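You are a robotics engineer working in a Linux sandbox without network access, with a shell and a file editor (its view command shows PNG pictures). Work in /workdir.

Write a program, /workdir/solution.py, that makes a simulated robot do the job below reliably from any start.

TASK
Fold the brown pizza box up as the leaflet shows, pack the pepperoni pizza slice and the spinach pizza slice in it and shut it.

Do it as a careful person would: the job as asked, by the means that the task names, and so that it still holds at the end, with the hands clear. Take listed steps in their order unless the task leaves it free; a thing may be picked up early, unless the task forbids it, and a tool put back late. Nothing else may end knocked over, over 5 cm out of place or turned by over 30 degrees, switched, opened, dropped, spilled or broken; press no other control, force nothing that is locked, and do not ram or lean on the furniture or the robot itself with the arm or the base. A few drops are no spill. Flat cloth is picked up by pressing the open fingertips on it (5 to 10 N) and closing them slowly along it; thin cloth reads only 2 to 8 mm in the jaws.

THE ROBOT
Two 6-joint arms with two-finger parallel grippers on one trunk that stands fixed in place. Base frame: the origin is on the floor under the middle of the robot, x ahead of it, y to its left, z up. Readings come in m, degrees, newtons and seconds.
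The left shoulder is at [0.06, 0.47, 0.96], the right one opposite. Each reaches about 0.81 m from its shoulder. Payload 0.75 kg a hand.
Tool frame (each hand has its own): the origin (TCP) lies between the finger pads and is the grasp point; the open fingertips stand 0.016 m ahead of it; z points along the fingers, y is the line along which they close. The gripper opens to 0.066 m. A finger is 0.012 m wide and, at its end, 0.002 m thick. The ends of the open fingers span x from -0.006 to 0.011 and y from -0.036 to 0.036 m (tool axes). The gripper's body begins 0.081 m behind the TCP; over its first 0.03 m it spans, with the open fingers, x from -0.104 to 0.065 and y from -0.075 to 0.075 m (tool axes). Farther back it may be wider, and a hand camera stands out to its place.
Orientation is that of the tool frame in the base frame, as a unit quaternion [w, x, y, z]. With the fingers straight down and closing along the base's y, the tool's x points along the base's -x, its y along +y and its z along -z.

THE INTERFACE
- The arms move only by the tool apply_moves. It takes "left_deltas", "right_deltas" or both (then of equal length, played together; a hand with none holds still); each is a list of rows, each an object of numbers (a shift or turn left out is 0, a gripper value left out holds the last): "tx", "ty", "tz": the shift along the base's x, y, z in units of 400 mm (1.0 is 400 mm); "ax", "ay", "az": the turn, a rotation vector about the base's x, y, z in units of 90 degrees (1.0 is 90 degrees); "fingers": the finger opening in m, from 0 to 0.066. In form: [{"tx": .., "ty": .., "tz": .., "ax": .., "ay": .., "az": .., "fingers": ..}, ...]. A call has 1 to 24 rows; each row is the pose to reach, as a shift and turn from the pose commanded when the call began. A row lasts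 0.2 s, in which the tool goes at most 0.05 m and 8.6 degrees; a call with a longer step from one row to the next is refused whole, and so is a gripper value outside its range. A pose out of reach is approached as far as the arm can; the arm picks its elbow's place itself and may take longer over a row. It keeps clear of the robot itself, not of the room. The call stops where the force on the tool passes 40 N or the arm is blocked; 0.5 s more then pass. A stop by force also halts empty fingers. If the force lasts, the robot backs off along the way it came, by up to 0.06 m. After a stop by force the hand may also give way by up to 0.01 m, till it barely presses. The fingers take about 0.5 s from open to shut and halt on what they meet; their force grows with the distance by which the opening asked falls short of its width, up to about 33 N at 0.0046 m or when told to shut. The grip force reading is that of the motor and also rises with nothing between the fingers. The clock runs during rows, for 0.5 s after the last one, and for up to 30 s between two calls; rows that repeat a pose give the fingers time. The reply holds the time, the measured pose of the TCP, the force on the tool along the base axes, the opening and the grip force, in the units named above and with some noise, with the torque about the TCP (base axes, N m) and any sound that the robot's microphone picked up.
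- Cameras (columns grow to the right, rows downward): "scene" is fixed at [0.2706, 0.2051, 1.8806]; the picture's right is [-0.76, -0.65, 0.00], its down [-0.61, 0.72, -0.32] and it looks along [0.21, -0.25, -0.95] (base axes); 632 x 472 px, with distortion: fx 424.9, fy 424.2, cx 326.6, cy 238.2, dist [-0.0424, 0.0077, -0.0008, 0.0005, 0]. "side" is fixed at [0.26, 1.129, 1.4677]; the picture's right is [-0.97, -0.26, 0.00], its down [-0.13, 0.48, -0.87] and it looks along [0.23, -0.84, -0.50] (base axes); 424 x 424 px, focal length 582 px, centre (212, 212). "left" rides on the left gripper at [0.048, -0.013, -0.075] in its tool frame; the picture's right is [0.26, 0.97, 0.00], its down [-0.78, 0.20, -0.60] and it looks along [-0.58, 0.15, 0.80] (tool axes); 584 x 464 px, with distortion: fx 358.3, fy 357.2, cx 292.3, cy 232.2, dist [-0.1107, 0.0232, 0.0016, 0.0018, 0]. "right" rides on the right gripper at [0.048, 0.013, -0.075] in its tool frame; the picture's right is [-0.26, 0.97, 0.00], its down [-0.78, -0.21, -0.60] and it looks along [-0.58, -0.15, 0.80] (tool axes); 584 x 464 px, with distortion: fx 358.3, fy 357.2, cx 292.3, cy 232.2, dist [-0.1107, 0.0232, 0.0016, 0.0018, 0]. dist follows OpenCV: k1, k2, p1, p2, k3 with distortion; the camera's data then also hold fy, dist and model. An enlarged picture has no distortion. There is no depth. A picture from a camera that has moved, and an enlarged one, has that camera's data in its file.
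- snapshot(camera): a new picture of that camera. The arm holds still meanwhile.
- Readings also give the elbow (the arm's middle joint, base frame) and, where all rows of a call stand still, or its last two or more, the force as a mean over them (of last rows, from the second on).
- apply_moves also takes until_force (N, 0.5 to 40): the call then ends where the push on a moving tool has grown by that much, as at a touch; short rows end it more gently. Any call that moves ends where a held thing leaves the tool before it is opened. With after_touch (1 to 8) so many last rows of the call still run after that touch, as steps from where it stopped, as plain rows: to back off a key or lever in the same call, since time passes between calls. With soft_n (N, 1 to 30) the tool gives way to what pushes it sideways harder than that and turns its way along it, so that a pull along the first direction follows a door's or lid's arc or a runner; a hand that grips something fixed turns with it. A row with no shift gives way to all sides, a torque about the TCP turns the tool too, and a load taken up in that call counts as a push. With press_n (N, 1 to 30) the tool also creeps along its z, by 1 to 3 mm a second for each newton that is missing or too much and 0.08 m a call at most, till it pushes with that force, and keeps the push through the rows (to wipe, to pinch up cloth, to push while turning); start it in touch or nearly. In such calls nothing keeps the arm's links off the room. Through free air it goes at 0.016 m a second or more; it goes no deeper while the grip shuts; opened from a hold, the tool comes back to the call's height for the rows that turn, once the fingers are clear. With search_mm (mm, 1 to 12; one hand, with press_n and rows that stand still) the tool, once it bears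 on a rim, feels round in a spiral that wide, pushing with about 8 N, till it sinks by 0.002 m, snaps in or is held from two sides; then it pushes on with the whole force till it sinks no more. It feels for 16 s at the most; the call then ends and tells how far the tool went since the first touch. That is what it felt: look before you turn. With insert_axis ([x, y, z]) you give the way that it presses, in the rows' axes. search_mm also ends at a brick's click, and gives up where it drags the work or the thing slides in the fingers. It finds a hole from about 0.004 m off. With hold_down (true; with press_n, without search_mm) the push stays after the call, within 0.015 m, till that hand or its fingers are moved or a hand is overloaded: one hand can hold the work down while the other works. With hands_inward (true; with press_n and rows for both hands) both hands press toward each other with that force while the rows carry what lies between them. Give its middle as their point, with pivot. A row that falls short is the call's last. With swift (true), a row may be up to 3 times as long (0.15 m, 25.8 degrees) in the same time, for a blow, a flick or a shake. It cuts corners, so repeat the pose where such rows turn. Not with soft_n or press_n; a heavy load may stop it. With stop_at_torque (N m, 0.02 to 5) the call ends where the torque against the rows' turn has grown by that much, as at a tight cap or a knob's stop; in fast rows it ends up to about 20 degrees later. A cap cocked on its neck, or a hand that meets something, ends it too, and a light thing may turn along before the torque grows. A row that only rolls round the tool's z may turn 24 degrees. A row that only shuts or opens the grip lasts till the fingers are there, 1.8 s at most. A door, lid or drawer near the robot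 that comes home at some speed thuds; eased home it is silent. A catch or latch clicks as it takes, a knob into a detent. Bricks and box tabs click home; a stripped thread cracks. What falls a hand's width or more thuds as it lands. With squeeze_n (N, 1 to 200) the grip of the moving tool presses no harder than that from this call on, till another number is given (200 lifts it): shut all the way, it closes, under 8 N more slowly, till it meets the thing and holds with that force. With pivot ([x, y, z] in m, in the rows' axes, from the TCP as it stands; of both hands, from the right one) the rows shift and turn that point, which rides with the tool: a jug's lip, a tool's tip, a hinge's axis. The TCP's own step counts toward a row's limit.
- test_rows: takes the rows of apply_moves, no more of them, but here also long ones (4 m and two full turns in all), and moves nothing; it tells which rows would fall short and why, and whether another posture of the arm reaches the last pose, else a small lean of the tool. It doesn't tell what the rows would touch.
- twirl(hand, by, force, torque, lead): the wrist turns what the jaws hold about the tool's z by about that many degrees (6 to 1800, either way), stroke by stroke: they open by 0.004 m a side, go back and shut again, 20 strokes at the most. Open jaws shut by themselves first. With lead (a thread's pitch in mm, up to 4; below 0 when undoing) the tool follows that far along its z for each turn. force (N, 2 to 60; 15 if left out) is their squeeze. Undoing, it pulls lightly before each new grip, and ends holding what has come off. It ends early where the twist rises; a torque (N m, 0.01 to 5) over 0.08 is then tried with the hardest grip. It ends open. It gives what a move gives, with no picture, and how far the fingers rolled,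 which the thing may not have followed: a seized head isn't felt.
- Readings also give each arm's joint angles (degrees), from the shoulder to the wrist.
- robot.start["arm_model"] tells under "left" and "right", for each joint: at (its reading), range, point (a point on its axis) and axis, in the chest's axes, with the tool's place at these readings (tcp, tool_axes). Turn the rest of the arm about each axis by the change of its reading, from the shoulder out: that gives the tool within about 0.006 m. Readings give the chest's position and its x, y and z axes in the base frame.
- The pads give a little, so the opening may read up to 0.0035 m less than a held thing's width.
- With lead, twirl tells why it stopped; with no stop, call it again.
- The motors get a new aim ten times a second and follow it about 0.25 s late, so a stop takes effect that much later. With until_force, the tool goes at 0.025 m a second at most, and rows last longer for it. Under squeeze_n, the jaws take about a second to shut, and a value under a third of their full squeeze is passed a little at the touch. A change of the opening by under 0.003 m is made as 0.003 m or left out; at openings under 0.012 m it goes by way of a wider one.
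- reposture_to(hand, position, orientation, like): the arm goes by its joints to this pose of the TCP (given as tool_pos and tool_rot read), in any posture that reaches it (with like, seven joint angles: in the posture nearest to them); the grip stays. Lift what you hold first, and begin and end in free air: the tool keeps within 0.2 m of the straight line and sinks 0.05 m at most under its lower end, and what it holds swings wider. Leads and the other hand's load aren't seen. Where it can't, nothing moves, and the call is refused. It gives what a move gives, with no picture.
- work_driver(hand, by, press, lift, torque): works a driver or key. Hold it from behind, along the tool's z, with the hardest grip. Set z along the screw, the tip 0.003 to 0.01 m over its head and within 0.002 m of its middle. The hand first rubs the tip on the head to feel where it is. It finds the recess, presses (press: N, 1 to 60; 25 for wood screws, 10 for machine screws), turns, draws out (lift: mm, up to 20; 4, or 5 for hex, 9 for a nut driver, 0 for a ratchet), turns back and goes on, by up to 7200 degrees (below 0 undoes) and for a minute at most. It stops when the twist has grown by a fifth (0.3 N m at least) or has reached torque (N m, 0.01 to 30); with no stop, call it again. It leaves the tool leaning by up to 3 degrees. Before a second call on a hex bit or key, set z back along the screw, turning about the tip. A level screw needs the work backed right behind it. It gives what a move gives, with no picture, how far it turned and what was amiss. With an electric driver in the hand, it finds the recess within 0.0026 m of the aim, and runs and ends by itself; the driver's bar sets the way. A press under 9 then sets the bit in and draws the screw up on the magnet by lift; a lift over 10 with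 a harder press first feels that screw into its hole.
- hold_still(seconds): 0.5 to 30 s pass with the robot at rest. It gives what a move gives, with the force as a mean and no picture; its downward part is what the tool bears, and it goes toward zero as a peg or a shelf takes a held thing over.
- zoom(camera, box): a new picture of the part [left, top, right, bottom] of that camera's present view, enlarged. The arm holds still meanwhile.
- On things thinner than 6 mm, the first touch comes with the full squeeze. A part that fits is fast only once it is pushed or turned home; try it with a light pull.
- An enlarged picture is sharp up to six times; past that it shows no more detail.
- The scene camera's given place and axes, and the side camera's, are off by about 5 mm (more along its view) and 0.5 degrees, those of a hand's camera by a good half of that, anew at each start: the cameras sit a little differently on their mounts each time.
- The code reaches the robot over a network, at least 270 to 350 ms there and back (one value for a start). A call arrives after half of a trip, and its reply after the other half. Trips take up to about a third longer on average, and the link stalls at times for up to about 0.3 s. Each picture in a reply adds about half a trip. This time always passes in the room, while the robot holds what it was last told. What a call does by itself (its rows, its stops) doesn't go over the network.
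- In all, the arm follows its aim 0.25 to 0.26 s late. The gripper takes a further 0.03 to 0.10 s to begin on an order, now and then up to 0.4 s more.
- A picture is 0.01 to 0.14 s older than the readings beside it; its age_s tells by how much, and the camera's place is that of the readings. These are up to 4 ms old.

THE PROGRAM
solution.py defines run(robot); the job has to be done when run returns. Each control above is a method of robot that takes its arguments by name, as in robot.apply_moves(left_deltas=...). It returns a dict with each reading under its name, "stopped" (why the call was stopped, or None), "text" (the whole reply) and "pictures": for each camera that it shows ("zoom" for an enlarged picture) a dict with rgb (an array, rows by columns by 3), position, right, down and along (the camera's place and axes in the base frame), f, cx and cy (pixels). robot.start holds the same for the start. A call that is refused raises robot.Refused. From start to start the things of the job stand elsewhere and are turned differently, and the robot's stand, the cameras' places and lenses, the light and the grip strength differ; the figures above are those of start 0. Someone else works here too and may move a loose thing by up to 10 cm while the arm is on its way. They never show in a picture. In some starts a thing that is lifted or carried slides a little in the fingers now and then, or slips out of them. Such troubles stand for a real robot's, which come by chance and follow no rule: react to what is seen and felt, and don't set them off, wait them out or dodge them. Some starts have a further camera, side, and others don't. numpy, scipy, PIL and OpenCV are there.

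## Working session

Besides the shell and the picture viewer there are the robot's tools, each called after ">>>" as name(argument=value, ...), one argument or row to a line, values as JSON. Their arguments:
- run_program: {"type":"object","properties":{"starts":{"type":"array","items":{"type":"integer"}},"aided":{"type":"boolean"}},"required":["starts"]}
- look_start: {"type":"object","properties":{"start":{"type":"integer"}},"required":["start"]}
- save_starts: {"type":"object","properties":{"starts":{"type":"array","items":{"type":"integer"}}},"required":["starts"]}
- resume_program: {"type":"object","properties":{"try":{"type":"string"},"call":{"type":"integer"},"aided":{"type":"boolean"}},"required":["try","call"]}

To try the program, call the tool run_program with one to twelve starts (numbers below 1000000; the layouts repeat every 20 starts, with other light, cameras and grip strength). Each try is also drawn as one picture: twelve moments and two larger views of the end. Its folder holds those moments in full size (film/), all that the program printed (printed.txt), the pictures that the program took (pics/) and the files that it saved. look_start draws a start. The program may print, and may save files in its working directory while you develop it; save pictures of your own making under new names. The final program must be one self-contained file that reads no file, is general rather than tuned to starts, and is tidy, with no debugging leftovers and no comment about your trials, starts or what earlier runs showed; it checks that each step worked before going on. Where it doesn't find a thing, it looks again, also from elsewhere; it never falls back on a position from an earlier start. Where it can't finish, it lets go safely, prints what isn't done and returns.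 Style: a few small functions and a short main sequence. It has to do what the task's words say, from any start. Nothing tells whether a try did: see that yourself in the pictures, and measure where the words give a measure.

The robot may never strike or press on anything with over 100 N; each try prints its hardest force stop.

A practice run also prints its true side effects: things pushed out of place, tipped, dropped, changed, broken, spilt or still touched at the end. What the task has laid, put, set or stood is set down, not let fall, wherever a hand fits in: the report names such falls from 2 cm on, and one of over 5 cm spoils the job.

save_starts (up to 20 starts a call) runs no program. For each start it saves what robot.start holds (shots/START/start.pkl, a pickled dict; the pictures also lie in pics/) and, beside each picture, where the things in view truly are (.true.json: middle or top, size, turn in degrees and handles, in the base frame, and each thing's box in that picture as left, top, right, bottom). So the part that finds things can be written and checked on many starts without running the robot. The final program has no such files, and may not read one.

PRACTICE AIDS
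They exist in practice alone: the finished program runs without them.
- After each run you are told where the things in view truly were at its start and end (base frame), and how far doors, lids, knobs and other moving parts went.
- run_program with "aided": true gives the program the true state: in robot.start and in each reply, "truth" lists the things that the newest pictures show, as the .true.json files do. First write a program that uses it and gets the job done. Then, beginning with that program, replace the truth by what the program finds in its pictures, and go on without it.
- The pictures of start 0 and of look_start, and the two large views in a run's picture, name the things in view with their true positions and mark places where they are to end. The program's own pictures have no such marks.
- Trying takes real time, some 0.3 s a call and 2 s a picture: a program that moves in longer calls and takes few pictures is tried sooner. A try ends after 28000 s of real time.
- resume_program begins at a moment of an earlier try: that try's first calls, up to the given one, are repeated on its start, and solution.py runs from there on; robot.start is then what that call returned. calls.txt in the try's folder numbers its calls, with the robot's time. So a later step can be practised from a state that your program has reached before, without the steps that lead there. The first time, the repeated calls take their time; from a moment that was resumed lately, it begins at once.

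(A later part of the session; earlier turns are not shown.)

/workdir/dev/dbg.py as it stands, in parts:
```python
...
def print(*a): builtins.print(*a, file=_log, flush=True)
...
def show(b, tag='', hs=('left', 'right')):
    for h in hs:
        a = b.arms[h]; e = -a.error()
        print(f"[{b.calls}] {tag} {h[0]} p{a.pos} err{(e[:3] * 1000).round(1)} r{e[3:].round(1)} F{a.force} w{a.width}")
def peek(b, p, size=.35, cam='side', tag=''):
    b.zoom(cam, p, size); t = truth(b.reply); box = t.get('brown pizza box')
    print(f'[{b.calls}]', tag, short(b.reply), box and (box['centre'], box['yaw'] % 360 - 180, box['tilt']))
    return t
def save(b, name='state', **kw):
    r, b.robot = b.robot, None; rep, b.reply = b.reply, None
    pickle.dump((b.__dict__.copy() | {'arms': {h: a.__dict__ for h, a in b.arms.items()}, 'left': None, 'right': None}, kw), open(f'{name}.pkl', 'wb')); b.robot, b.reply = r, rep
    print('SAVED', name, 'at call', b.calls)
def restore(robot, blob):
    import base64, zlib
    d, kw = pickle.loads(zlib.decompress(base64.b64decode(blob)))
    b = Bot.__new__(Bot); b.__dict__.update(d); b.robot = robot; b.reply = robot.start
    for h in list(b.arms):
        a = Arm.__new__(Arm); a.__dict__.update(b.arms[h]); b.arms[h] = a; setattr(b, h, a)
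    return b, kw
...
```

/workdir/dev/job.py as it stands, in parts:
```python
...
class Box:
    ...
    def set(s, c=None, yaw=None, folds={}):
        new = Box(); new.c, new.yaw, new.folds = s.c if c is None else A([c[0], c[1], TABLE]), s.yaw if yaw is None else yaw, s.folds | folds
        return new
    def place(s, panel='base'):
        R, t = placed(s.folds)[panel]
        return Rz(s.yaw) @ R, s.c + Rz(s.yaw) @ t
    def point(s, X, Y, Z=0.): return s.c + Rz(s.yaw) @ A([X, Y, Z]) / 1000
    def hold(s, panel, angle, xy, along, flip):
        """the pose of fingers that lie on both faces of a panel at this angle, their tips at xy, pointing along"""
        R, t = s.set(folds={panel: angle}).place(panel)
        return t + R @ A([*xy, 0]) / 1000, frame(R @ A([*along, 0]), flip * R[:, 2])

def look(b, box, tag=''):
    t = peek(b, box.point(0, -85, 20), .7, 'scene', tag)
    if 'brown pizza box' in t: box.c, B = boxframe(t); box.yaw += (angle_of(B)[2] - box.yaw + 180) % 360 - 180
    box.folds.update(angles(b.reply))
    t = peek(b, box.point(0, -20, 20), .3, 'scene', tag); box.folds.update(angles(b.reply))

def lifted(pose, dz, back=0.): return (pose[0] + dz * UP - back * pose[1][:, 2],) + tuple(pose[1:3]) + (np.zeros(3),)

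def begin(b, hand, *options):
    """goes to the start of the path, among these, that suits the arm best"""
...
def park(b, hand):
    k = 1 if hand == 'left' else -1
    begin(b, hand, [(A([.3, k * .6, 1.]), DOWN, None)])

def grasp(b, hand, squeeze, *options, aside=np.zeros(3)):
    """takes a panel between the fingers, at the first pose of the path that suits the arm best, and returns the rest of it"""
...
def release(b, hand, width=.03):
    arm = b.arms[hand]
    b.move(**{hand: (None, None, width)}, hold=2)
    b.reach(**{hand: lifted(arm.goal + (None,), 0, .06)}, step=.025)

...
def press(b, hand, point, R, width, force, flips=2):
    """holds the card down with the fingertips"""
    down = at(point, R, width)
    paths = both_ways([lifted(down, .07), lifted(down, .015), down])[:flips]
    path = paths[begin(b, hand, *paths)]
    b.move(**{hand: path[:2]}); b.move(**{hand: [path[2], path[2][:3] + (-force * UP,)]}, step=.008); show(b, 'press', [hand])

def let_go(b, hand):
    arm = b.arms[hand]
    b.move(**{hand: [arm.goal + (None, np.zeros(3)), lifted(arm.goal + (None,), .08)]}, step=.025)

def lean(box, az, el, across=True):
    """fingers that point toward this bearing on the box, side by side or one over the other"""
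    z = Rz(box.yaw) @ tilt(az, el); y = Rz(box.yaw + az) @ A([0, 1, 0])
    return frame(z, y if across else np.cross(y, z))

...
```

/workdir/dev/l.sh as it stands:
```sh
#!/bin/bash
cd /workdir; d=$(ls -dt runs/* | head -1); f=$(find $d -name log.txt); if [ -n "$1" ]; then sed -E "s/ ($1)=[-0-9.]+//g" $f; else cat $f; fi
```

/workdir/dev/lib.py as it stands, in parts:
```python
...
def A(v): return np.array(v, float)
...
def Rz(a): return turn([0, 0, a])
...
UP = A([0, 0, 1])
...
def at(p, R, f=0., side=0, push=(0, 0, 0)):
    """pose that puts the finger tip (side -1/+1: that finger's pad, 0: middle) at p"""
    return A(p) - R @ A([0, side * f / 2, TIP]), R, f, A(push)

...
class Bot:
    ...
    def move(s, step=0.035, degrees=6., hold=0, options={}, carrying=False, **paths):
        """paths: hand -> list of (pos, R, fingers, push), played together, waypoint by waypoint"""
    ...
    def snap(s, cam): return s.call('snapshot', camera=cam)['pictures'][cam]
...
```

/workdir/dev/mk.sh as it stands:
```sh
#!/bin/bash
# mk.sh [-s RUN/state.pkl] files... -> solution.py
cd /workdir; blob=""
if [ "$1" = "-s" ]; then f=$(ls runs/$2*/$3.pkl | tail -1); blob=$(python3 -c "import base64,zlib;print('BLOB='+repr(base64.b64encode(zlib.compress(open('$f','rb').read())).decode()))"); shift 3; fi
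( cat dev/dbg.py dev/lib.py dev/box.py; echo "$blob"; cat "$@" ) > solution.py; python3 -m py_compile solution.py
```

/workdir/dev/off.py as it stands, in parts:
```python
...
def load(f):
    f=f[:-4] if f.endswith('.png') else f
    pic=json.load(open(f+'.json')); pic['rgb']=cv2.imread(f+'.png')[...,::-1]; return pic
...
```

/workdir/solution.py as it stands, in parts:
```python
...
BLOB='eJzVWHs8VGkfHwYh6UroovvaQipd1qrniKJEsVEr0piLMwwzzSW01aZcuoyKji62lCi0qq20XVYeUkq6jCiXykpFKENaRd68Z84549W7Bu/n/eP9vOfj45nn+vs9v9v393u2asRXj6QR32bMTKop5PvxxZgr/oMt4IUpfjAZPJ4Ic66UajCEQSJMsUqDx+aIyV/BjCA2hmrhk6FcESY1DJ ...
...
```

>>> resume_program(
  try="042_start12",
  call=238,
  aided=true,
)

```text
start 12: the program ran to its end; ended at 451 s after 18 calls; force stops 1, the hardest at 40 N; side effects: none; picture: runs/043_start12/film.png
truly, at the start (base frame, m): brown pizza box middle [0.466, 0.235, 0.741], turned -179.0 degrees; pepperoni pizza slice middle [0.537, -0.281, 0.763], turned -80.0 degrees; brown pizza box inside top [0.466, 0.233, 0.743], turned -179.0 degrees; spinach pizza slice middle [0.672, -0.264, 0.763], turned -87.0 degrees; brown pizza box right back ear middle [0.354, 0.111, 0.741], turned to 0.0 degrees (shut 90.0, open 0.0); brown pizza box right side middle [0.35, 0.232, 0.741], turned to 0.0 degrees (shut 90.0, open 0.0); brown pizza box back wall middle [0.469, 0.114, 0.741], turned to -0.0 degrees (shut 90.0, open 0.0); brown pizza box right lid wing middle [0.366, -0.008, 0.741], turned to 0.0 degrees (shut 90.0, open 0.0); brown pizza box lid middle [0.472, -0.002, 0.741], turned to 0.0 degrees (shut 90.0, open 0.0); brown pizza box right front ear middle [0.347, 0.354, 0.741], turned to -0.0 degrees (shut 90.0, open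 0.0); brown pizza box left back ear middle [0.584, 0.117, 0.741], turned to 0.0 degrees (shut 90.0, open 0.0); brown pizza box front wall middle [0.463, 0.355, 0.741], turned to -0.0 degrees (shut 90.0, open 0.0); brown pizza box left side middle [0.582, 0.237, 0.741], turned to 0.0 degrees (shut 90.0, open 0.0); brown pizza box wall top middle [0.462, 0.383, 0.741], turned to -0.0 degrees (shut 90.0, open 0.0); brown pizza box left lid wing middle [0.578, -0.002, 0.741], turned to 0.0 degrees (shut 90.0, open 0.0); brown pizza box lid flap middle [0.475, -0.113, 0.741], turned to 0.0 degrees (shut 90.0, open 0.0)
truly, at the end (base frame, m): brown pizza box middle [0.405, 0.054, 0.742], turned -3.0 degrees; pepperoni pizza slice middle [0.537, -0.281, 0.763], turned -80.0 degrees; brown pizza box inside top [0.405, 0.056, 0.743], turned -3.0 degrees; spinach pizza slice middle [0.672, -0.264, 0.763], turned -87.0 degrees; brown pizza box lid flap middle [0.423, 0.401, 0.742], turned to 0.0 degrees (shut 90.0, open 0.0); brown pizza box left lid wing middle [0.312, 0.299, 0.742], turned to 0.8 degrees (shut 90.0, open 0.0); brown pizza box lid middle [0.417, 0.29, 0.741], turned to 0.1 degrees (shut 90.0, open 0.0)
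truly, parts that move: brown pizza box right back ear turns from 90 (shut) to 0 (open) degrees: 0 at the start, 0 to 80 on the way, 80 at the end; brown pizza box right side turns from 90 (shut) to 0 (open) degrees: 0 at the start, 0 to 89 on the way, 89 at the end; brown pizza box back wall turns from 90 (shut) to 0 (open) degrees: -0 at the start, -1 to 0.3 on the way, -0.2 at the end; brown pizza box right lid wing turns from 90 (shut) to 0 (open) degrees: 0 at the start, 0 to 0.6 on the way, 0.6 at the end; brown pizza box lid turns from 90 (shut) to 0 (open) degrees: 0 at the start, -0.4 to 0.2 on the way, 0.1 at the end; brown pizza box right front ear turns from 90 (shut) to 0 (open) degrees: -0 at the start, -0 to 89.6 on the way, 89.6 at the end; brown pizza box left back ear turns from 90 (shut) to 0 (open) degrees: 0 at the start, 0 to 86.4 on the way, 86.4 at the end; brown pizza box front wall turns from 90 (shut) to 0 (open) degrees: -0 at the start, -0 to 89.6 on the way, 89.4 at the end
```

```bash
cd /workdir; dev/l.sh 'lbe|rbe|llw|rlw' | cut -c1-200
```

```text
TEXT 227 ['heard: click, click']
[227] press r p[ 0.4085 -0.0376  0.8057] err[-1.6 -0.2 -3.3] r[-0.1  0.1  0.1] F[3.9 5.2 9. ] w0.0504
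[228] 8 r p[ 0.408  -0.0391  0.8058] err[-2.1 -1.7 -3.2] r[-0.5  0.2  0.1] F[-5.7 -7.3  4.1] w0.0504
[229]  fw=89.5 iw=98.2 ls=88.7 rfe=89.6 rs=88.7 wt=80.8 ([0.405, 0.055, 0.742], 177.0, 0)
[230] 14 r p[ 0.408  -0.0393  0.8056] err[-2.1 -1.9 -3.4] r[-0.5  0.4  0.1] F[-5.3 -5.8  8. ] w0.0504
[231]  fw=89.4 iw=98.1 ls=88.8 rfe=89.6 rs=88.8 wt=80.9 ([0.405, 0.055, 0.742], 177.0, 0)
[232] 20 r p[ 0.408  -0.0391  0.8055] err[-2.1 -1.7 -3.5] r[-0.4  0.3  0.1] F[ 1.8  1.3 14.4] w0.0504
[233]  fw=89.5 iw=97.6 ls=88.8 rfe=89.6 rs=88.8 wt=81.4 ([0.405, 0.055, 0.742], 177.0, 0)
[234] 26 r p[ 0.4079 -0.0397  0.8049] err[-2.2 -2.3 -4.1] r[-0.5  0.4  0.1] F[ 0.5  1.6 19.9] w0.0504
[235]  bw=-1.0 fw=89.4 iw=93.6 ls=88.9 rfe=89.6 rs=88.9 wt=85.5 ([0.405, 0.055, 0.743], 177.0, 1)
[236] 0 r p[ 0.4108 -0.0364  0.8112] err[0.7 1.  2.2] r[ 0.2 -0.   0. ] F[ 4.4  5.1 -3.8] w0.0504
[237]  fw=89.4 iw=92.9 ls=89.0 rfe=89.6 rs=89.0 wt=86.2 ([0.405, 0.054, 0.742], 177.0, 0)
[240]  ([0.405, 0.054, 0.742], 177.0, 0)
SAVED s9 at call 240
```

```bash
cd /workdir
cat > dev/e24.py <<'E'
def raise_lid(b, box, hand='left'):
    def path(flip):
        def under(total):
            R, t = box.set(folds={'back wall': min(total, 89), 'lid': max(total - 89, 0)}).place('lid'); el = np.clip(total + 8, 55, 78)
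            tool = lean(box, 90, el, False) @ Rz(90 - 90 * flip); depth = .03 * (total < el)
            return at(t + R @ A([109, -312 if depth else -283, -1.5]) / 1000 + depth * tool[:, 2], tool, .066, np.sign(tool[:, 1] @ Rz(box.yaw) @ A([0, -1, 0])))
        p, R, *rest = under(0); away = Rz(box.yaw) @ A([0, -.015, 0])
        return [(p + away - .09 * R[:, 2], R, *rest), (p + away - .003 * UP, R, *rest)], [under(a) for a in range(0, 136, 15)], [under(a) for a in (115, 95, 75, 60)]
    paths = [path(1), path(-1)]
    approach, rising, back = paths[begin(b, hand, *(sum(p, []) for p in paths))]
    b.move(**{hand: approach}, step=.02); show(b); b.snap(hand)
    b.move(**{hand: rising[:3]}, step=.015); show(b); peek(b, box.point(0, -150, 80), .5)
    b.move(**{hand: rising[3:]}, step=.02, hold=15); show(b); peek(b, box.point(0, -100, 80), .5)
    b.move(**{hand: back}, step=.025); b.move(**{hand: lifted(back[-1], 0, .09)})

def crease(b, box, hand, panel, xy, directions, over, lids=({}, {})):
    """takes a panel of the raised lid by its faces and folds it"""
    def path(along, flip):
        def pose(f, a): return at(*box.set(folds={n: box.folds[n] + f * (v - box.folds[n]) for n, v in lids[0].items()}).hold(panel, a, xy, along, flip))
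        return [pose(0, box.folds[panel])] + [pose(min(1, 2 * f), f * over) for f in np.linspace(.1, 1, 10)] + [pose(1 - f, over * (1 - .4 * f)) for f in (.33, .67, 1)]
    path = grasp(b, hand, 200, *(path(along, flip) for along in directions for flip in (1, -1)))
    b.move(**{hand: path[:10]}, degrees=6, step=.02, hold=15); show(b, 'bent'); peek(b, box.point(0, -150, 120), .4)
    b.move(**{hand: path[10:]}, degrees=6, step=.02); release(b, hand, .02); box.folds[panel] = .58 * over

def run(robot):
    b,k=restore(robot,BLOB); box=Box(); box.__dict__=k['box']; box=box.set((.405,.054),-183,{'front wall':90,'wall top':88,'inner wall':92,'left side':89,'right side':89})
    press(b,'right',box.point(-10,10,3),lean(box,-90,55),.045,12)
    raise_lid(b,box); box.folds.update({'back wall':48,'lid':22}); look(b,box); save(b,'s10',box=box.__dict__)
    for side,j in (('left',1),('right',-1)):
        crease(b,box,'left',side+' lid wing',(j*107,-286),[(-j*s,1) for s in (.25,.45)],115); look(b,box)
    save(b,'s11',box=box.__dict__)
    crease(b,box,'left','lid flap',(35,-339),[(-s,1) for s in (0,.5,1)],120,({'back wall':25,'lid':8},)); look(b,box)
    let_go(b,'right'); park(b,'right'); park(b,'left'); look(b,box); save(b,'s12',box=box.__dict__)
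E
dev/mk.sh -s 043 s9 dev/flat.py dev/job.py dev/e24.py; python3 dev/mock.py q; tail -1 runs/043_start12/calls.txt; python3 - <<'E'
import pickle
s=pickle.load(open('/workdir/shots/12/start.pkl','rb'))
print(s['arm_model']['left']['range'])
E
```

```text
NEAR HAND right [0.414  0.0343 0.88  ] 34
mock ok
256 450.8 s zoom
[[-175.0, 175.0], [-104.0, 70.0], [0.0, 0.0], [2.0, 178.0], [-175.0, 175.0], [-105.0, 126.0], [-175.0, 175.0]]
```

```bash
cd /workdir; ls dev; cat dev/e24.py
```

```text
an1.py
an10.py
an11.py
an2.py
an3.py
an4.py
an5.py
an6.py
an7.py
an8.py
an9.py
box.py
dbg.py
e1.py
e10.py
e11.py
e12.py
e13.py
e14.py
e15.py
e16.py
e17.py
e18.py
e19.py
e2.py
e20.py
e21.py
e22.py
e23.py
e24.py
e3.py
e4.py
e5.py
e6.py
e7.py
e8.py
e9.py
flat.py
job.py
l.sh
lib.py
lib1.py
mk.sh
mock.py
mont.py
off.py
def raise_lid(b, box, hand='left'):
    def path(flip):
        def under(total):
            R, t = box.set(folds={'back wall': min(total, 89), 'lid': max(total - 89, 0)}).place('lid'); el = np.clip(total + 8, 55, 78)
            tool = lean(box, 90, el, False) @ Rz(90 - 90 * flip); depth = .03 * (total < el)
            return at(t + R @ A([109, -312 if depth else -283, -1.5]) / 1000 + depth * tool[:, 2], tool, .066, np.sign(tool[:, 1] @ Rz(box.yaw) @ A([0, -1, 0])))
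        p, R, *rest = under(0); away = Rz(box.yaw) @ A([0, -.015, 0])
        return [(p + away - .09 * R[:, 2], R, *rest), (p + away - .003 * UP, R, *rest)], [under(a) for a in range(0, 136, 15)], [under(a) for a in (115, 95, 75, 60)]
    paths = [path(1), path(-1)]
    approach, rising, back = paths[begin(b, hand, *(sum(p, []) for p in paths))]
    b.move(**{hand: approach}, step=.02); show(b); b.snap(hand)
    b.move(**{hand: rising[:3]}, step=.015); show(b); peek(b, box.point(0, -150, 80), .5)
    b.move(**{hand: rising[3:]}, step=.02, hold=15); show(b); peek(b, box.point(0, -100, 80), .5)
    b.move(**{hand: back}, step=.025); b.move(**{hand: lifted(back[-1], 0, .09)})

def crease(b, box, hand, panel, xy, directions, over, lids=({}, {})):
    """takes a panel of the raised lid by its faces and folds it"""
    def path(along, flip):
        def pose(f, a): return at(*box.set(folds={n: box.folds[n] + f * (v - box.folds[n]) for n, v in lids[0].items()}).hold(panel, a, xy, along, flip))
        return [pose(0, box.folds[panel])] + [pose(min(1, 2 * f), f * over) for f in np.linspace(.1, 1, 10)] + [pose(1 - f, over * (1 - .4 * f)) for f in (.33, .67, 1)]
    path = grasp(b, hand, 200, *(path(along, flip) for along in directions for flip in (1, -1)))
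    b.move(**{hand: path[:10]}, degrees=6, step=.02, hold=15); show(b, 'bent'); peek(b, box.point(0, -150, 120), .4)
    b.move(**{hand: path[10:]}, degrees=6, step=.02); release(b, hand, .02); box.folds[panel] = .58 * over

def run(robot):
    b,k=restore(robot,BLOB); box=Box(); box.__dict__=k['box']; box=box.set((.405,.054),-183,{'front wall':90,'wall top':88,'inner wall':92,'left side':89,'right side':89})
    press(b,'right',box.point(-10,10,3),lean(box,-90,55),.045,12)
    raise_lid(b,box); box.folds.update({'back wall':48,'lid':22}); look(b,box); save(b,'s10',box=box.__dict__)
    for side,j in (('left',1),('right',-1)):
        crease(b,box,'left',side+' lid wing',(j*107,-286),[(-j*s,1) for s in (.25,.45)],115); look(b,box)
    save(b,'s11',box=box.__dict__)
    crease(b,box,'left','lid flap',(35,-339),[(-s,1) for s in (0,.5,1)],120,({'back wall':25,'lid':8},)); look(b,box)
    let_go(b,'right'); park(b,'right'); park(b,'left'); look(b,box); save(b,'s12',box=box.__dict__)
```

```bash
cd /workdir; cat dev/lib.py dev/box.py dev/dbg.py
```

```text
import re
import cv2
import numpy as np
from scipy.ndimage import gaussian_filter, map_coordinates
from scipy.optimize import least_squares
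from scipy.spatial.transform import Rotation
np.set_printoptions(precision=4, suppress=True, linewidth=200)

def A(v): return np.array(v, float)
def unit(v): return A(v) / np.linalg.norm(v)
def turn(v): return cv2.Rodrigues(np.radians(A(v)))[0]
def angle_of(R): return np.degrees(Rotation.from_matrix(R).as_rotvec())
def Rz(a): return turn([0, 0, a])
def frame(z, y):
    z = unit(z); y = unit(y - z * (A(y) @ z)); return np.c_[np.cross(y, z), y, z]
def tilt(az, el):
    az, el = np.radians([az, el]); return A([np.cos(el) * np.cos(az), np.cos(el) * np.sin(az), -np.sin(el)])
DOWN = np.diag([-1., 1, -1])
UP = A([0, 0, 1])
TABLE = 0.74
TIP = 0.016
JOINTS = [0, 1, 3, 4, 5, 6]
SAG = A([0, 2.3, 1.7, 2, 1, 0])
LAG = A([[.12, .15, .35, .2, .22, .15], [0, 1.4, .35, .5, .6, 0]])
STIFF = A([72., 220, 170, 60, 65, 12])

HULL = A([(x, y, z) for z in (-.081, -.111) for x, w in ((.02, .075), (-.02, .075), (-.104, .025)) for y in (w, -w)]
         + [(.062, 0, -.065), (0, .05, 0), (0, -.05, 0), (.035, 0, -.2), (-.035, 0, -.2), (0, .035, -.2), (0, -.035, -.2)])
TRUNK = A([.18, .835])

class Failed(Exception): pass

def at(p, R, f=0., side=0, push=(0, 0, 0)):
    """pose that puts the finger tip (side -1/+1: that finger's pad, 0: middle) at p"""
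    return A(p) - R @ A([0, side * f / 2, TIP]), R, f, A(push)

class Arm:
    def __init__(s, name, model, reply):
        s.name = name
        s.axis, s.point, s.zero, s.range = (A(model[k])[JOINTS] for k in ('axis', 'point', 'at', 'range'))
        s.axis /= np.linalg.norm(s.axis, axis=1)[:, None]
        s.point += reply['chest position']
        s.tcp = A(model['tcp']) + reply['chest position'], Rotation.from_matrix(A(model['tool_axes']).T).as_matrix()
        s.shift, s.twist = np.zeros(3), np.eye(3)
        s.read(reply); s.restart()
        s.fingers = s.width
    def read(s, r):
        n = s.name
        s.raw = A(r[n + '_tool_pos']), Rotation.from_quat(np.roll(r[n + '_tool_rot'], -1)).as_matrix()
        s.joints, s.width = A(r[n + '_joint angles'])[JOINTS], r[n + '_gripper_width']
        s.force, s.torque, s.grip = A(r[n + '_wrist_force']), A(r[n + '_wrist_torque']), r[n + '_grip_force']
    pos = property(lambda s: s.raw[0] + s.shift)
    rot = property(lambda s: s.twist @ s.raw[1])
    def restart(s):
        s.cmd, s.goal, s.q = s.raw, (s.pos, s.rot), s.joints.copy()
        s.play, s.push = np.zeros(6), np.zeros(3)
    def correct(s, shift, twist=np.eye(3)):
        s.shift, s.twist, s.goal = s.shift + shift, twist @ s.twist, (s.goal[0] + shift, twist @ s.goal[1])
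    def tip(s, side=0): return s.pos + s.rot @ A([0, side * s.width / 2, TIP])
    def forward(s, q):
        R, t, axes, points = np.eye(3), np.zeros(3), [], []
        for a, p, d in zip(s.axis, s.point, q - s.zero):
            axes.append(R @ a); points.append(R @ p + t)
            Q = turn(a * d); t = t + R @ (p - Q @ p); R = R @ Q
        p = R @ s.tcp[0] + t
        return p, R @ s.tcp[1], np.radians(np.c_[np.cross(axes, p - A(points)), np.degrees(axes)].T)
    def solve(s, p, R, q):
        w = A([1, 1, 1, .003, .003, .003])
        for _ in range(30):
            p0, R0, J = s.forward(q); e = np.r_[p - p0, angle_of(R @ R0.T)] * w
            if np.linalg.norm(e) < 1e-4: break
            J = J * w[:, None]
            d = np.linalg.solve(J.T @ J + 2e-8 * np.eye(6), J.T @ e)
            J = J * ((q + d > s.range[:, 0]) & (q + d < s.range[:, 1]) | (q > s.range[:, 0]) & (q < s.range[:, 1]))
            d = np.linalg.solve(J.T @ J + 2e-8 * np.eye(6), J.T @ e)
            q = np.clip(q + d * min(1, 20 / max(abs(d).max(), 1e-9)), *s.range.T)
        return q, np.linalg.norm(e)
    def command(s, p, R, push):
        p, R = p - s.shift, s.twist.T @ R
        q, miss = s.solve(p, R, s.q)
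        if miss > .002: raise Failed(f'the {s.name} hand does not reach {p.round(3)} {q.round(0)}')
        s.play = np.clip(s.play + (q - s.q) / .15, -1, 1); s.q = q
        J = s.forward(q)[2]; lever = np.degrees(J[2])
        d = J @ (SAG * lever + (LAG[0] + LAG[1] * abs(lever)) * s.play + np.degrees(np.degrees(J[:3].T @ push) / STIFF))
        return p + d[:3], turn(d[3:]) @ R
    def posture(s, path):
        """the joint angles at the start of a path that carry it out with the most room to spare"""
        poses = [path[0][:2]] + [between(a, b, f) for a, b in zip(path, path[1:]) for n in [int(np.ceil(rows_needed(a, b, .04, 8)))] for f in np.arange(1, n + 1) / n]
        poses = [(p - s.shift, s.twist.T @ R) for p, R in poses]
        wrist = poses[0][0] - .2 * poses[0][1][:, 2] - s.point[1]
        yaw = s.zero[0] + np.degrees(np.arctan2(*wrist[1::-1]) - np.arctan2(-s.axis[1][0], s.axis[1][1])) * s.axis[0][2]
        best = -np.inf, None
        if min(((p + HULL @ R.T)[:, ::2] - TRUNK).max(1).min() for p, R in poses) < .004: return best
        for seed in ((0, 50, -100), (0, 50, 100), (0, -50, -100), (0, -50, 100), (90, 50, 0), (-90, 50, 0), (90, -50, 0), (-90, -50, 0)):
            q, track = np.r_[yaw, 30, 80, seed], []
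            for p, R in poses:
                q, miss = s.solve(p, R, q); track.append(q)
                if miss > .0005: break
            else:
                track = A(track)
                room = np.minimum(track - s.range[:, 0], s.range[:, 1] - track).min(0) / [10, 3, 3, 12, 6, 12]
                score = min(room.min(), 25 / (1 + abs(np.diff(track, axis=0, prepend=track[:1])).max()), 2) - abs(track[0] - s.q).sum() / 2000
                if score > best[0]: best = score, track[0]
        return best
    def delta(s, p, R, fingers):
        row = dict(zip(('tx', 'ty', 'tz', 'ax', 'ay', 'az'), np.r_[(p - s.cmd[0]) / .4, angle_of(R @ s.cmd[1].T) / 90].tolist()))
        return row if fingers is None else row | {'fingers': float(np.clip(fingers, 0, .066))}
    def stiffness(s):
        J = np.degrees(s.forward(s.q)[2][:3])
        return np.linalg.inv(J / STIFF @ J.T)
    def error(s): return np.r_[s.goal[0] - s.pos, angle_of(s.goal[1] @ s.rot.T)]

def between(a, b, f):
    return a[0] + f * (b[0] - a[0]), turn(f * angle_of(b[1] @ a[1].T)) @ a[1]
def rows_needed(a, b, step, degrees):
    return max(np.linalg.norm(b[0] - a[0]) / step, np.linalg.norm(angle_of(b[1] @ a[1].T)) / degrees, 1e-3)

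class Bot:
    def __init__(s, robot):
        s.robot, s.reply, s.calls = robot, robot.start, 0
        s.arms = {h: Arm(h, robot.start['arm_model'][h], robot.start) for h in ('left', 'right')}
        s.left, s.right = s.arms['left'], s.arms['right']
        s.cams = {n: dict(p, rgb=None, shape=p['rgb'].shape) for n, p in robot.start['pictures'].items()}
    def call(s, name, **arguments):
        s.reply = getattr(s.robot, name)(**arguments); s.calls += 1
        if 'left_tool_pos' in s.reply:
            for arm in s.arms.values(): arm.read(s.reply)
        extra = [l for l in s.reply['text'].split('\n') if not l.startswith(('t:', 'stops so far', 'left_', 'right_', 'chest', 'left joints', 'right joints'))]
        extra = [l for l in extra if not l.startswith('stopped')]
        if extra and name == 'apply_moves': print('TEXT', s.calls, extra)
        return s.reply
    def move(s, step=0.035, degrees=6., hold=0, options={}, carrying=False, **paths):
        """paths: hand -> list of (pos, R, fingers, push), played together, waypoint by waypoint"""
        paths = {h: (p if isinstance(p, list) else [p]) for h, p in paths.items()}
        rows = []
        for h in paths: s.arms[h].q = s.arms[h].solve(*s.arms[h].raw, s.arms[h].joints)[0]
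        for k in range(max(map(len, paths.values()))):
            legs = {}
            for h, p in paths.items():
                arm = s.arms[h]; now = arm.goal + (arm.fingers, arm.push)
                to = tuple(p[min(k, len(p) - 1)]) + (None,) * 3
                to = tuple(now[i] if to[i] is None else to[i] for i in range(4))
                legs[h] = now, to; arm.goal, arm.fingers, arm.push = (A(to[0]), to[1]), to[2], A(to[3])
            n = int(np.ceil(max(max(rows_needed(a, b, step, degrees), np.linalg.norm(b[3] - a[3]) / 3) for a, b in legs.values())))
            for f in np.arange(1, n + 1) / n:
                row = {h: s.arms[h].command(*between(a, b, f), a[3] + f * (b[3] - a[3])) + (b[2] if b[2] != a[2] and f * n < 1.5 else None,) for h, (a, b) in legs.items()}
                rows.append(row)
        rows += [{h: r[:2] + (None,) for h, r in rows[-1].items()}] * hold
        return s.play(rows, options, carrying)
    def play(s, rows, options, carrying):
        """sends rows of poses; a stop takes the load off both arms, so the idle one is sent back to its work"""
        idle = {}
        while rows:
            last, part = {h: s.arms[h].cmd for h in rows[0] | idle}, []
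            while rows and len(part) < 24:
                row = idle | rows[0]
                n = int(np.ceil(max(rows_needed(last[h], row[h], .047, 8.2) for h in row)))
                last = {h: between(last[h], row[h], 1 / n) + row[h][2:] for h in row}
                part.append(last); rows = rows[n == 1:]
            deltas = {h + '_deltas': [s.arms[h].delta(*row[h]) for row in part] for h in last}
            for h in last: s.arms[h].cmd = last[h][:2]
            stop = s.call('apply_moves', **deltas, **options)['stopped']
            if stop:
                print('STOP', s.calls, stop)
                if carrying or 'held thing' not in stop:
                    for arm in s.arms.values(): arm.restart()
                    return False
                idle = {h: arm.cmd + (None,) for h, arm in s.arms.items()}
                rows = part[int(re.search(r'\d+', stop)[0]) - 1:] + rows
                for arm in s.arms.values(): arm.cmd = arm.raw
        return True
    reach = move
    def follow(s, hand, path, force, tag=None):
        """keeps to a path against a load, leaning on it as hard as needed but with no more than this force"""
        arm = s.arms[hand]; push = arm.push
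        for pose in path:
            for _ in range(3):
                s.move(**{hand: pose[:3] + (push,)}, step=.004)
                push = push + .7 * arm.stiffness() @ arm.error()[:3]
                push *= force / max(force, np.linalg.norm(push))
                if np.linalg.norm(arm.error()[:3]) < .003: break
            if tag: tag(push)
    def travel(s, hand, pose, joints):
        """by the joints to a pose in free air"""
        arm = s.arms[hand]; p, R = pose[0] - arm.shift, arm.twist.T @ pose[1]
        s.call('reposture_to', hand=hand, position=p.tolist(), orientation=np.roll(Rotation.from_matrix(R).as_quat(), 1).tolist(), like=np.insert(joints, 2, 0).tolist())
        if abs(joints - arm.joints).max() > 5 or s.reply['stopped']: print('TRAVEL', s.calls, hand, joints.round(), arm.joints.round(), s.reply['stopped'])
        arm.play = np.sign(arm.joints - arm.q); arm.cmd, arm.goal, arm.q = (p, R), pose[:2], joints
    def touch(s, hand, height, side=0, limit=.012):
        """lowers the fingertip onto a surface of known height and takes that as the measure of its own"""
        arm = s.arms[hand]; lag = []
        while arm.goal[0][2] - arm.pos[2] + arm.tip(side)[2] > height - limit:
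            s.move(**{hand: (arm.goal[0] - .003 * UP,)}, step=.0015)
            lag.append(-arm.error()[2])
            if lag[-1] - min(lag + [.001]) > .0025:
                print('touch', hand, (A(lag) * 1000).round(1), 'off', round((height - arm.tip(side)[2]) * 1000, 1))
                arm.correct((height - arm.tip(side)[2]) * UP)
                return
        raise Failed('felt no surface')
    def snap(s, cam): return s.call('snapshot', camera=cam)['pictures'][cam]
    def zoom(s, cam, p, size):
        pic = s.cams[cam]
        d = A(p) - pic['position']; z = d @ pic['along']
        u = pic['cx'] + pic['f'] * (d @ pic['right']) / z; v = pic['cy'] + pic['f'] * (d @ pic['down']) / z
        H, W = pic['shape'][:2]; w = min(pic['f'] * size / z / 2, W / 2); h = w * H / W
        u = np.clip(u, w, W - w); v = np.clip(v, h, H - h)
        return s.call('zoom', camera=cam, box=[int(u - w), int(v - h), int(u + w), int(v + h)])['pictures']['zoom']

# ---- box model (mm in the flat blank; X across, Y toward the front wall)
def both(half): return half + [(-x, y) for x, y in half[::-1]]
PANELS = {
    'base': (None, None, both([(91.5, -96.7), (91.5, 96.5)])),
    'front wall': ('base', (0, 96.5, 1, 0), both([(92.9, 96.5), (92.9, 144.6)])),
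    'wall top': ('front wall', (0, 144.6, 1, 0), both([(88.5, 144.6), (88.5, 151.4)])),
    'inner wall': ('wall top', (0, 151.4, 1, 0), both([(88.5, 151.4), (85.1, 196.7), (67.7, 196.7), (65.3, 199.7), (35, 199.7), (32.7, 196.7)])),
    'back wall': ('base', (0, -96.7, -1, 0), both([(91.5, -144.8), (91.5, -96.7)])),
    'lid': ('back wall', (0, -144.8, -1, 0), both([(87.3, -327.5), (87.3, -144.8)])),
    'lid flap': ('lid', (0, -327.5, -1, 0), both([(69.8, -367.3), (81.6, -327.5)])),
}
for side, k in (('left', 1), ('right', -1)):
    for name, parent, (x, y, ax, ay), outline in (
            ('side', 'base', (91.5, 0, 0, -1), [(91.5, -93.4), (139.6, -93.4), (139.6, 93.4), (91.5, 93.4)]),
            ('front ear', side + ' side', (0, 93.4, 1, 0), [(95.1, 93.4), (137.4, 93.4), (137.4, 132.6), (127.4, 152.3), (95.1, 152.3)]),
            ('back ear', side + ' side', (0, -93.4, -1, 0), [(95.1, -148.7), (127.2, -148.7), (137.3, -129.3), (137.3, -93.4), (95.1, -93.4)]),
            ('lid wing', 'lid', (87.3, 0, 0, -1), [(87.3, -321.7), (126.6, -305.7), (126.6, -195.5), (119, -180), (110.7, -167), (96.7, -154.4), (87.3, -151.5)])):
        PANELS[f'{side} {name}'] = (parent, (k * x, y, ax, k * ay), [(k * u, v) for u, v in outline][::k])
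HALF = 0.0015

def placed(folds):
    """panel -> (R, t): flat blank coordinates (mid-plane at z = 0) to box coordinates"""
    out = {'base': (np.eye(3), A([0, 0, HALF]))}
    for name, (parent, hinge, _) in PANELS.items():
        if parent:
            R, t = out[parent]; p = A([hinge[0], hinge[1], 0]) / 1000
            Q = turn(A([hinge[2], hinge[3], 0]) * folds.get(name, 0.))
            out[name] = R @ Q, t + R @ (p - Q @ p)
    return out
OUTLINE = {n: A(v[2]) / 1000 for n, v in PANELS.items()}
def inside(name, xy):
    poly = OUTLINE[name]; a, b = poly[:, None], np.roll(poly, -1, 0)[:, None]
    with np.errstate(all='ignore'):
        cross = ((a[..., 1] > xy[:, 1]) != (b[..., 1] > xy[:, 1])) & (xy[:, 0] < a[..., 0] + (xy[:, 1] - a[..., 1]) * (b[..., 0] - a[..., 0]) / (b[..., 1] - a[..., 1]))
    return cross.sum(0) % 2 == 1
def rim(name, gap=.004):
    poly = OUTLINE[name]; pts, out = [], []
    for a, b in zip(poly, np.roll(poly, -1, 0)):
        L = np.linalg.norm(b - a); n = int(L / gap)
        if n > 1:
            pts += [a + (b - a) * (i + .5) / n for i in range(n)]; out += [A([b[1] - a[1], a[0] - b[0]]) / L] * n
    pts, out = A(pts), A(out)
    free = ~np.any([inside(m, pts + .001 * out) for m in PANELS], 0)
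    return np.c_[pts, np.zeros(len(pts))][free], np.c_[out, np.zeros(len(pts))][free]
RIM = {n: rim(n) for n in PANELS}

class View:
    def __init__(s, pic):
        s.R = Rotation.from_matrix(np.c_[pic['right'], pic['down'], pic['along']]).as_matrix(); s.p = A(pic["position"])
        s.K = A([[pic['f'], 0, pic['cx'] - .5], [0, pic.get('fy', pic['f']), pic['cy'] - .5], [0, 0, 1.]])
        s.rgb = np.ascontiguousarray(pic['rgb'])
        if pic.get('dist') is not None: s.rgb = cv2.undistort(s.rgb, s.K, A(pic["dist"]))
    def project(s, P, R=None, p=None):
        d = (P - (s.p if p is None else p)) @ (s.R if R is None else R)
        return d[..., :2] / np.maximum(d[..., 2:], 1e-3) * s.K[[0, 1], [0, 1]] + s.K[:2, 2]
import json, pickle, builtins
_log = open('log.txt', 'w')
def print(*a): builtins.print(*a, file=_log, flush=True)
def truth(r): return {t['name'].replace('brown pizza box ', ''): t for t in r.get('truth', [])}
def angles(r): return {n: t['now'] for n, t in truth(r).items() if 'now' in t}
def short(r): return ' '.join(f"{''.join(w[0] for w in n.split())}={v:.1f}" for n, v in sorted(angles(r).items()) if abs(v) > .5)
def boxframe(t):
    c = A(t['brown pizza box']['centre']); c[2] = 0.74
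    return c, Rz(t['brown pizza box']['yaw'] - 180)
def show(b, tag='', hs=('left', 'right')):
    for h in hs:
        a = b.arms[h]; e = -a.error()
        print(f"[{b.calls}] {tag} {h[0]} p{a.pos} err{(e[:3] * 1000).round(1)} r{e[3:].round(1)} F{a.force} w{a.width}")
def peek(b, p, size=.35, cam='side', tag=''):
    b.zoom(cam, p, size); t = truth(b.reply); box = t.get('brown pizza box')
    print(f'[{b.calls}]', tag, short(b.reply), box and (box['centre'], box['yaw'] % 360 - 180, box['tilt']))
    return t
def save(b, name='state', **kw):
    r, b.robot = b.robot, None; rep, b.reply = b.reply, None
    pickle.dump((b.__dict__.copy() | {'arms': {h: a.__dict__ for h, a in b.arms.items()}, 'left': None, 'right': None}, kw), open(f'{name}.pkl', 'wb')); b.robot, b.reply = r, rep
    print('SAVED', name, 'at call', b.calls)
def restore(robot, blob):
    import base64, zlib
    d, kw = pickle.loads(zlib.decompress(base64.b64decode(blob)))
    b = Bot.__new__(Bot); b.__dict__.update(d); b.robot = robot; b.reply = robot.start
    for h in list(b.arms):
        a = Arm.__new__(Arm); a.__dict__.update(b.arms[h]); b.arms[h] = a; setattr(b, h, a)
    return b, kw
_jl = open('joints.txt', 'w')
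def jlog(b, h, last):
    a = b.arms[h]
    if last: builtins.print(json.dumps([b.calls, h, a.q.tolist(), a.solve(*a.cmd, a.q)[0].tolist(), a.joints.tolist(), a.solve(*a.raw, a.q)[0].tolist(), a.play.tolist(), a.width]), file=_jl, flush=True)
```

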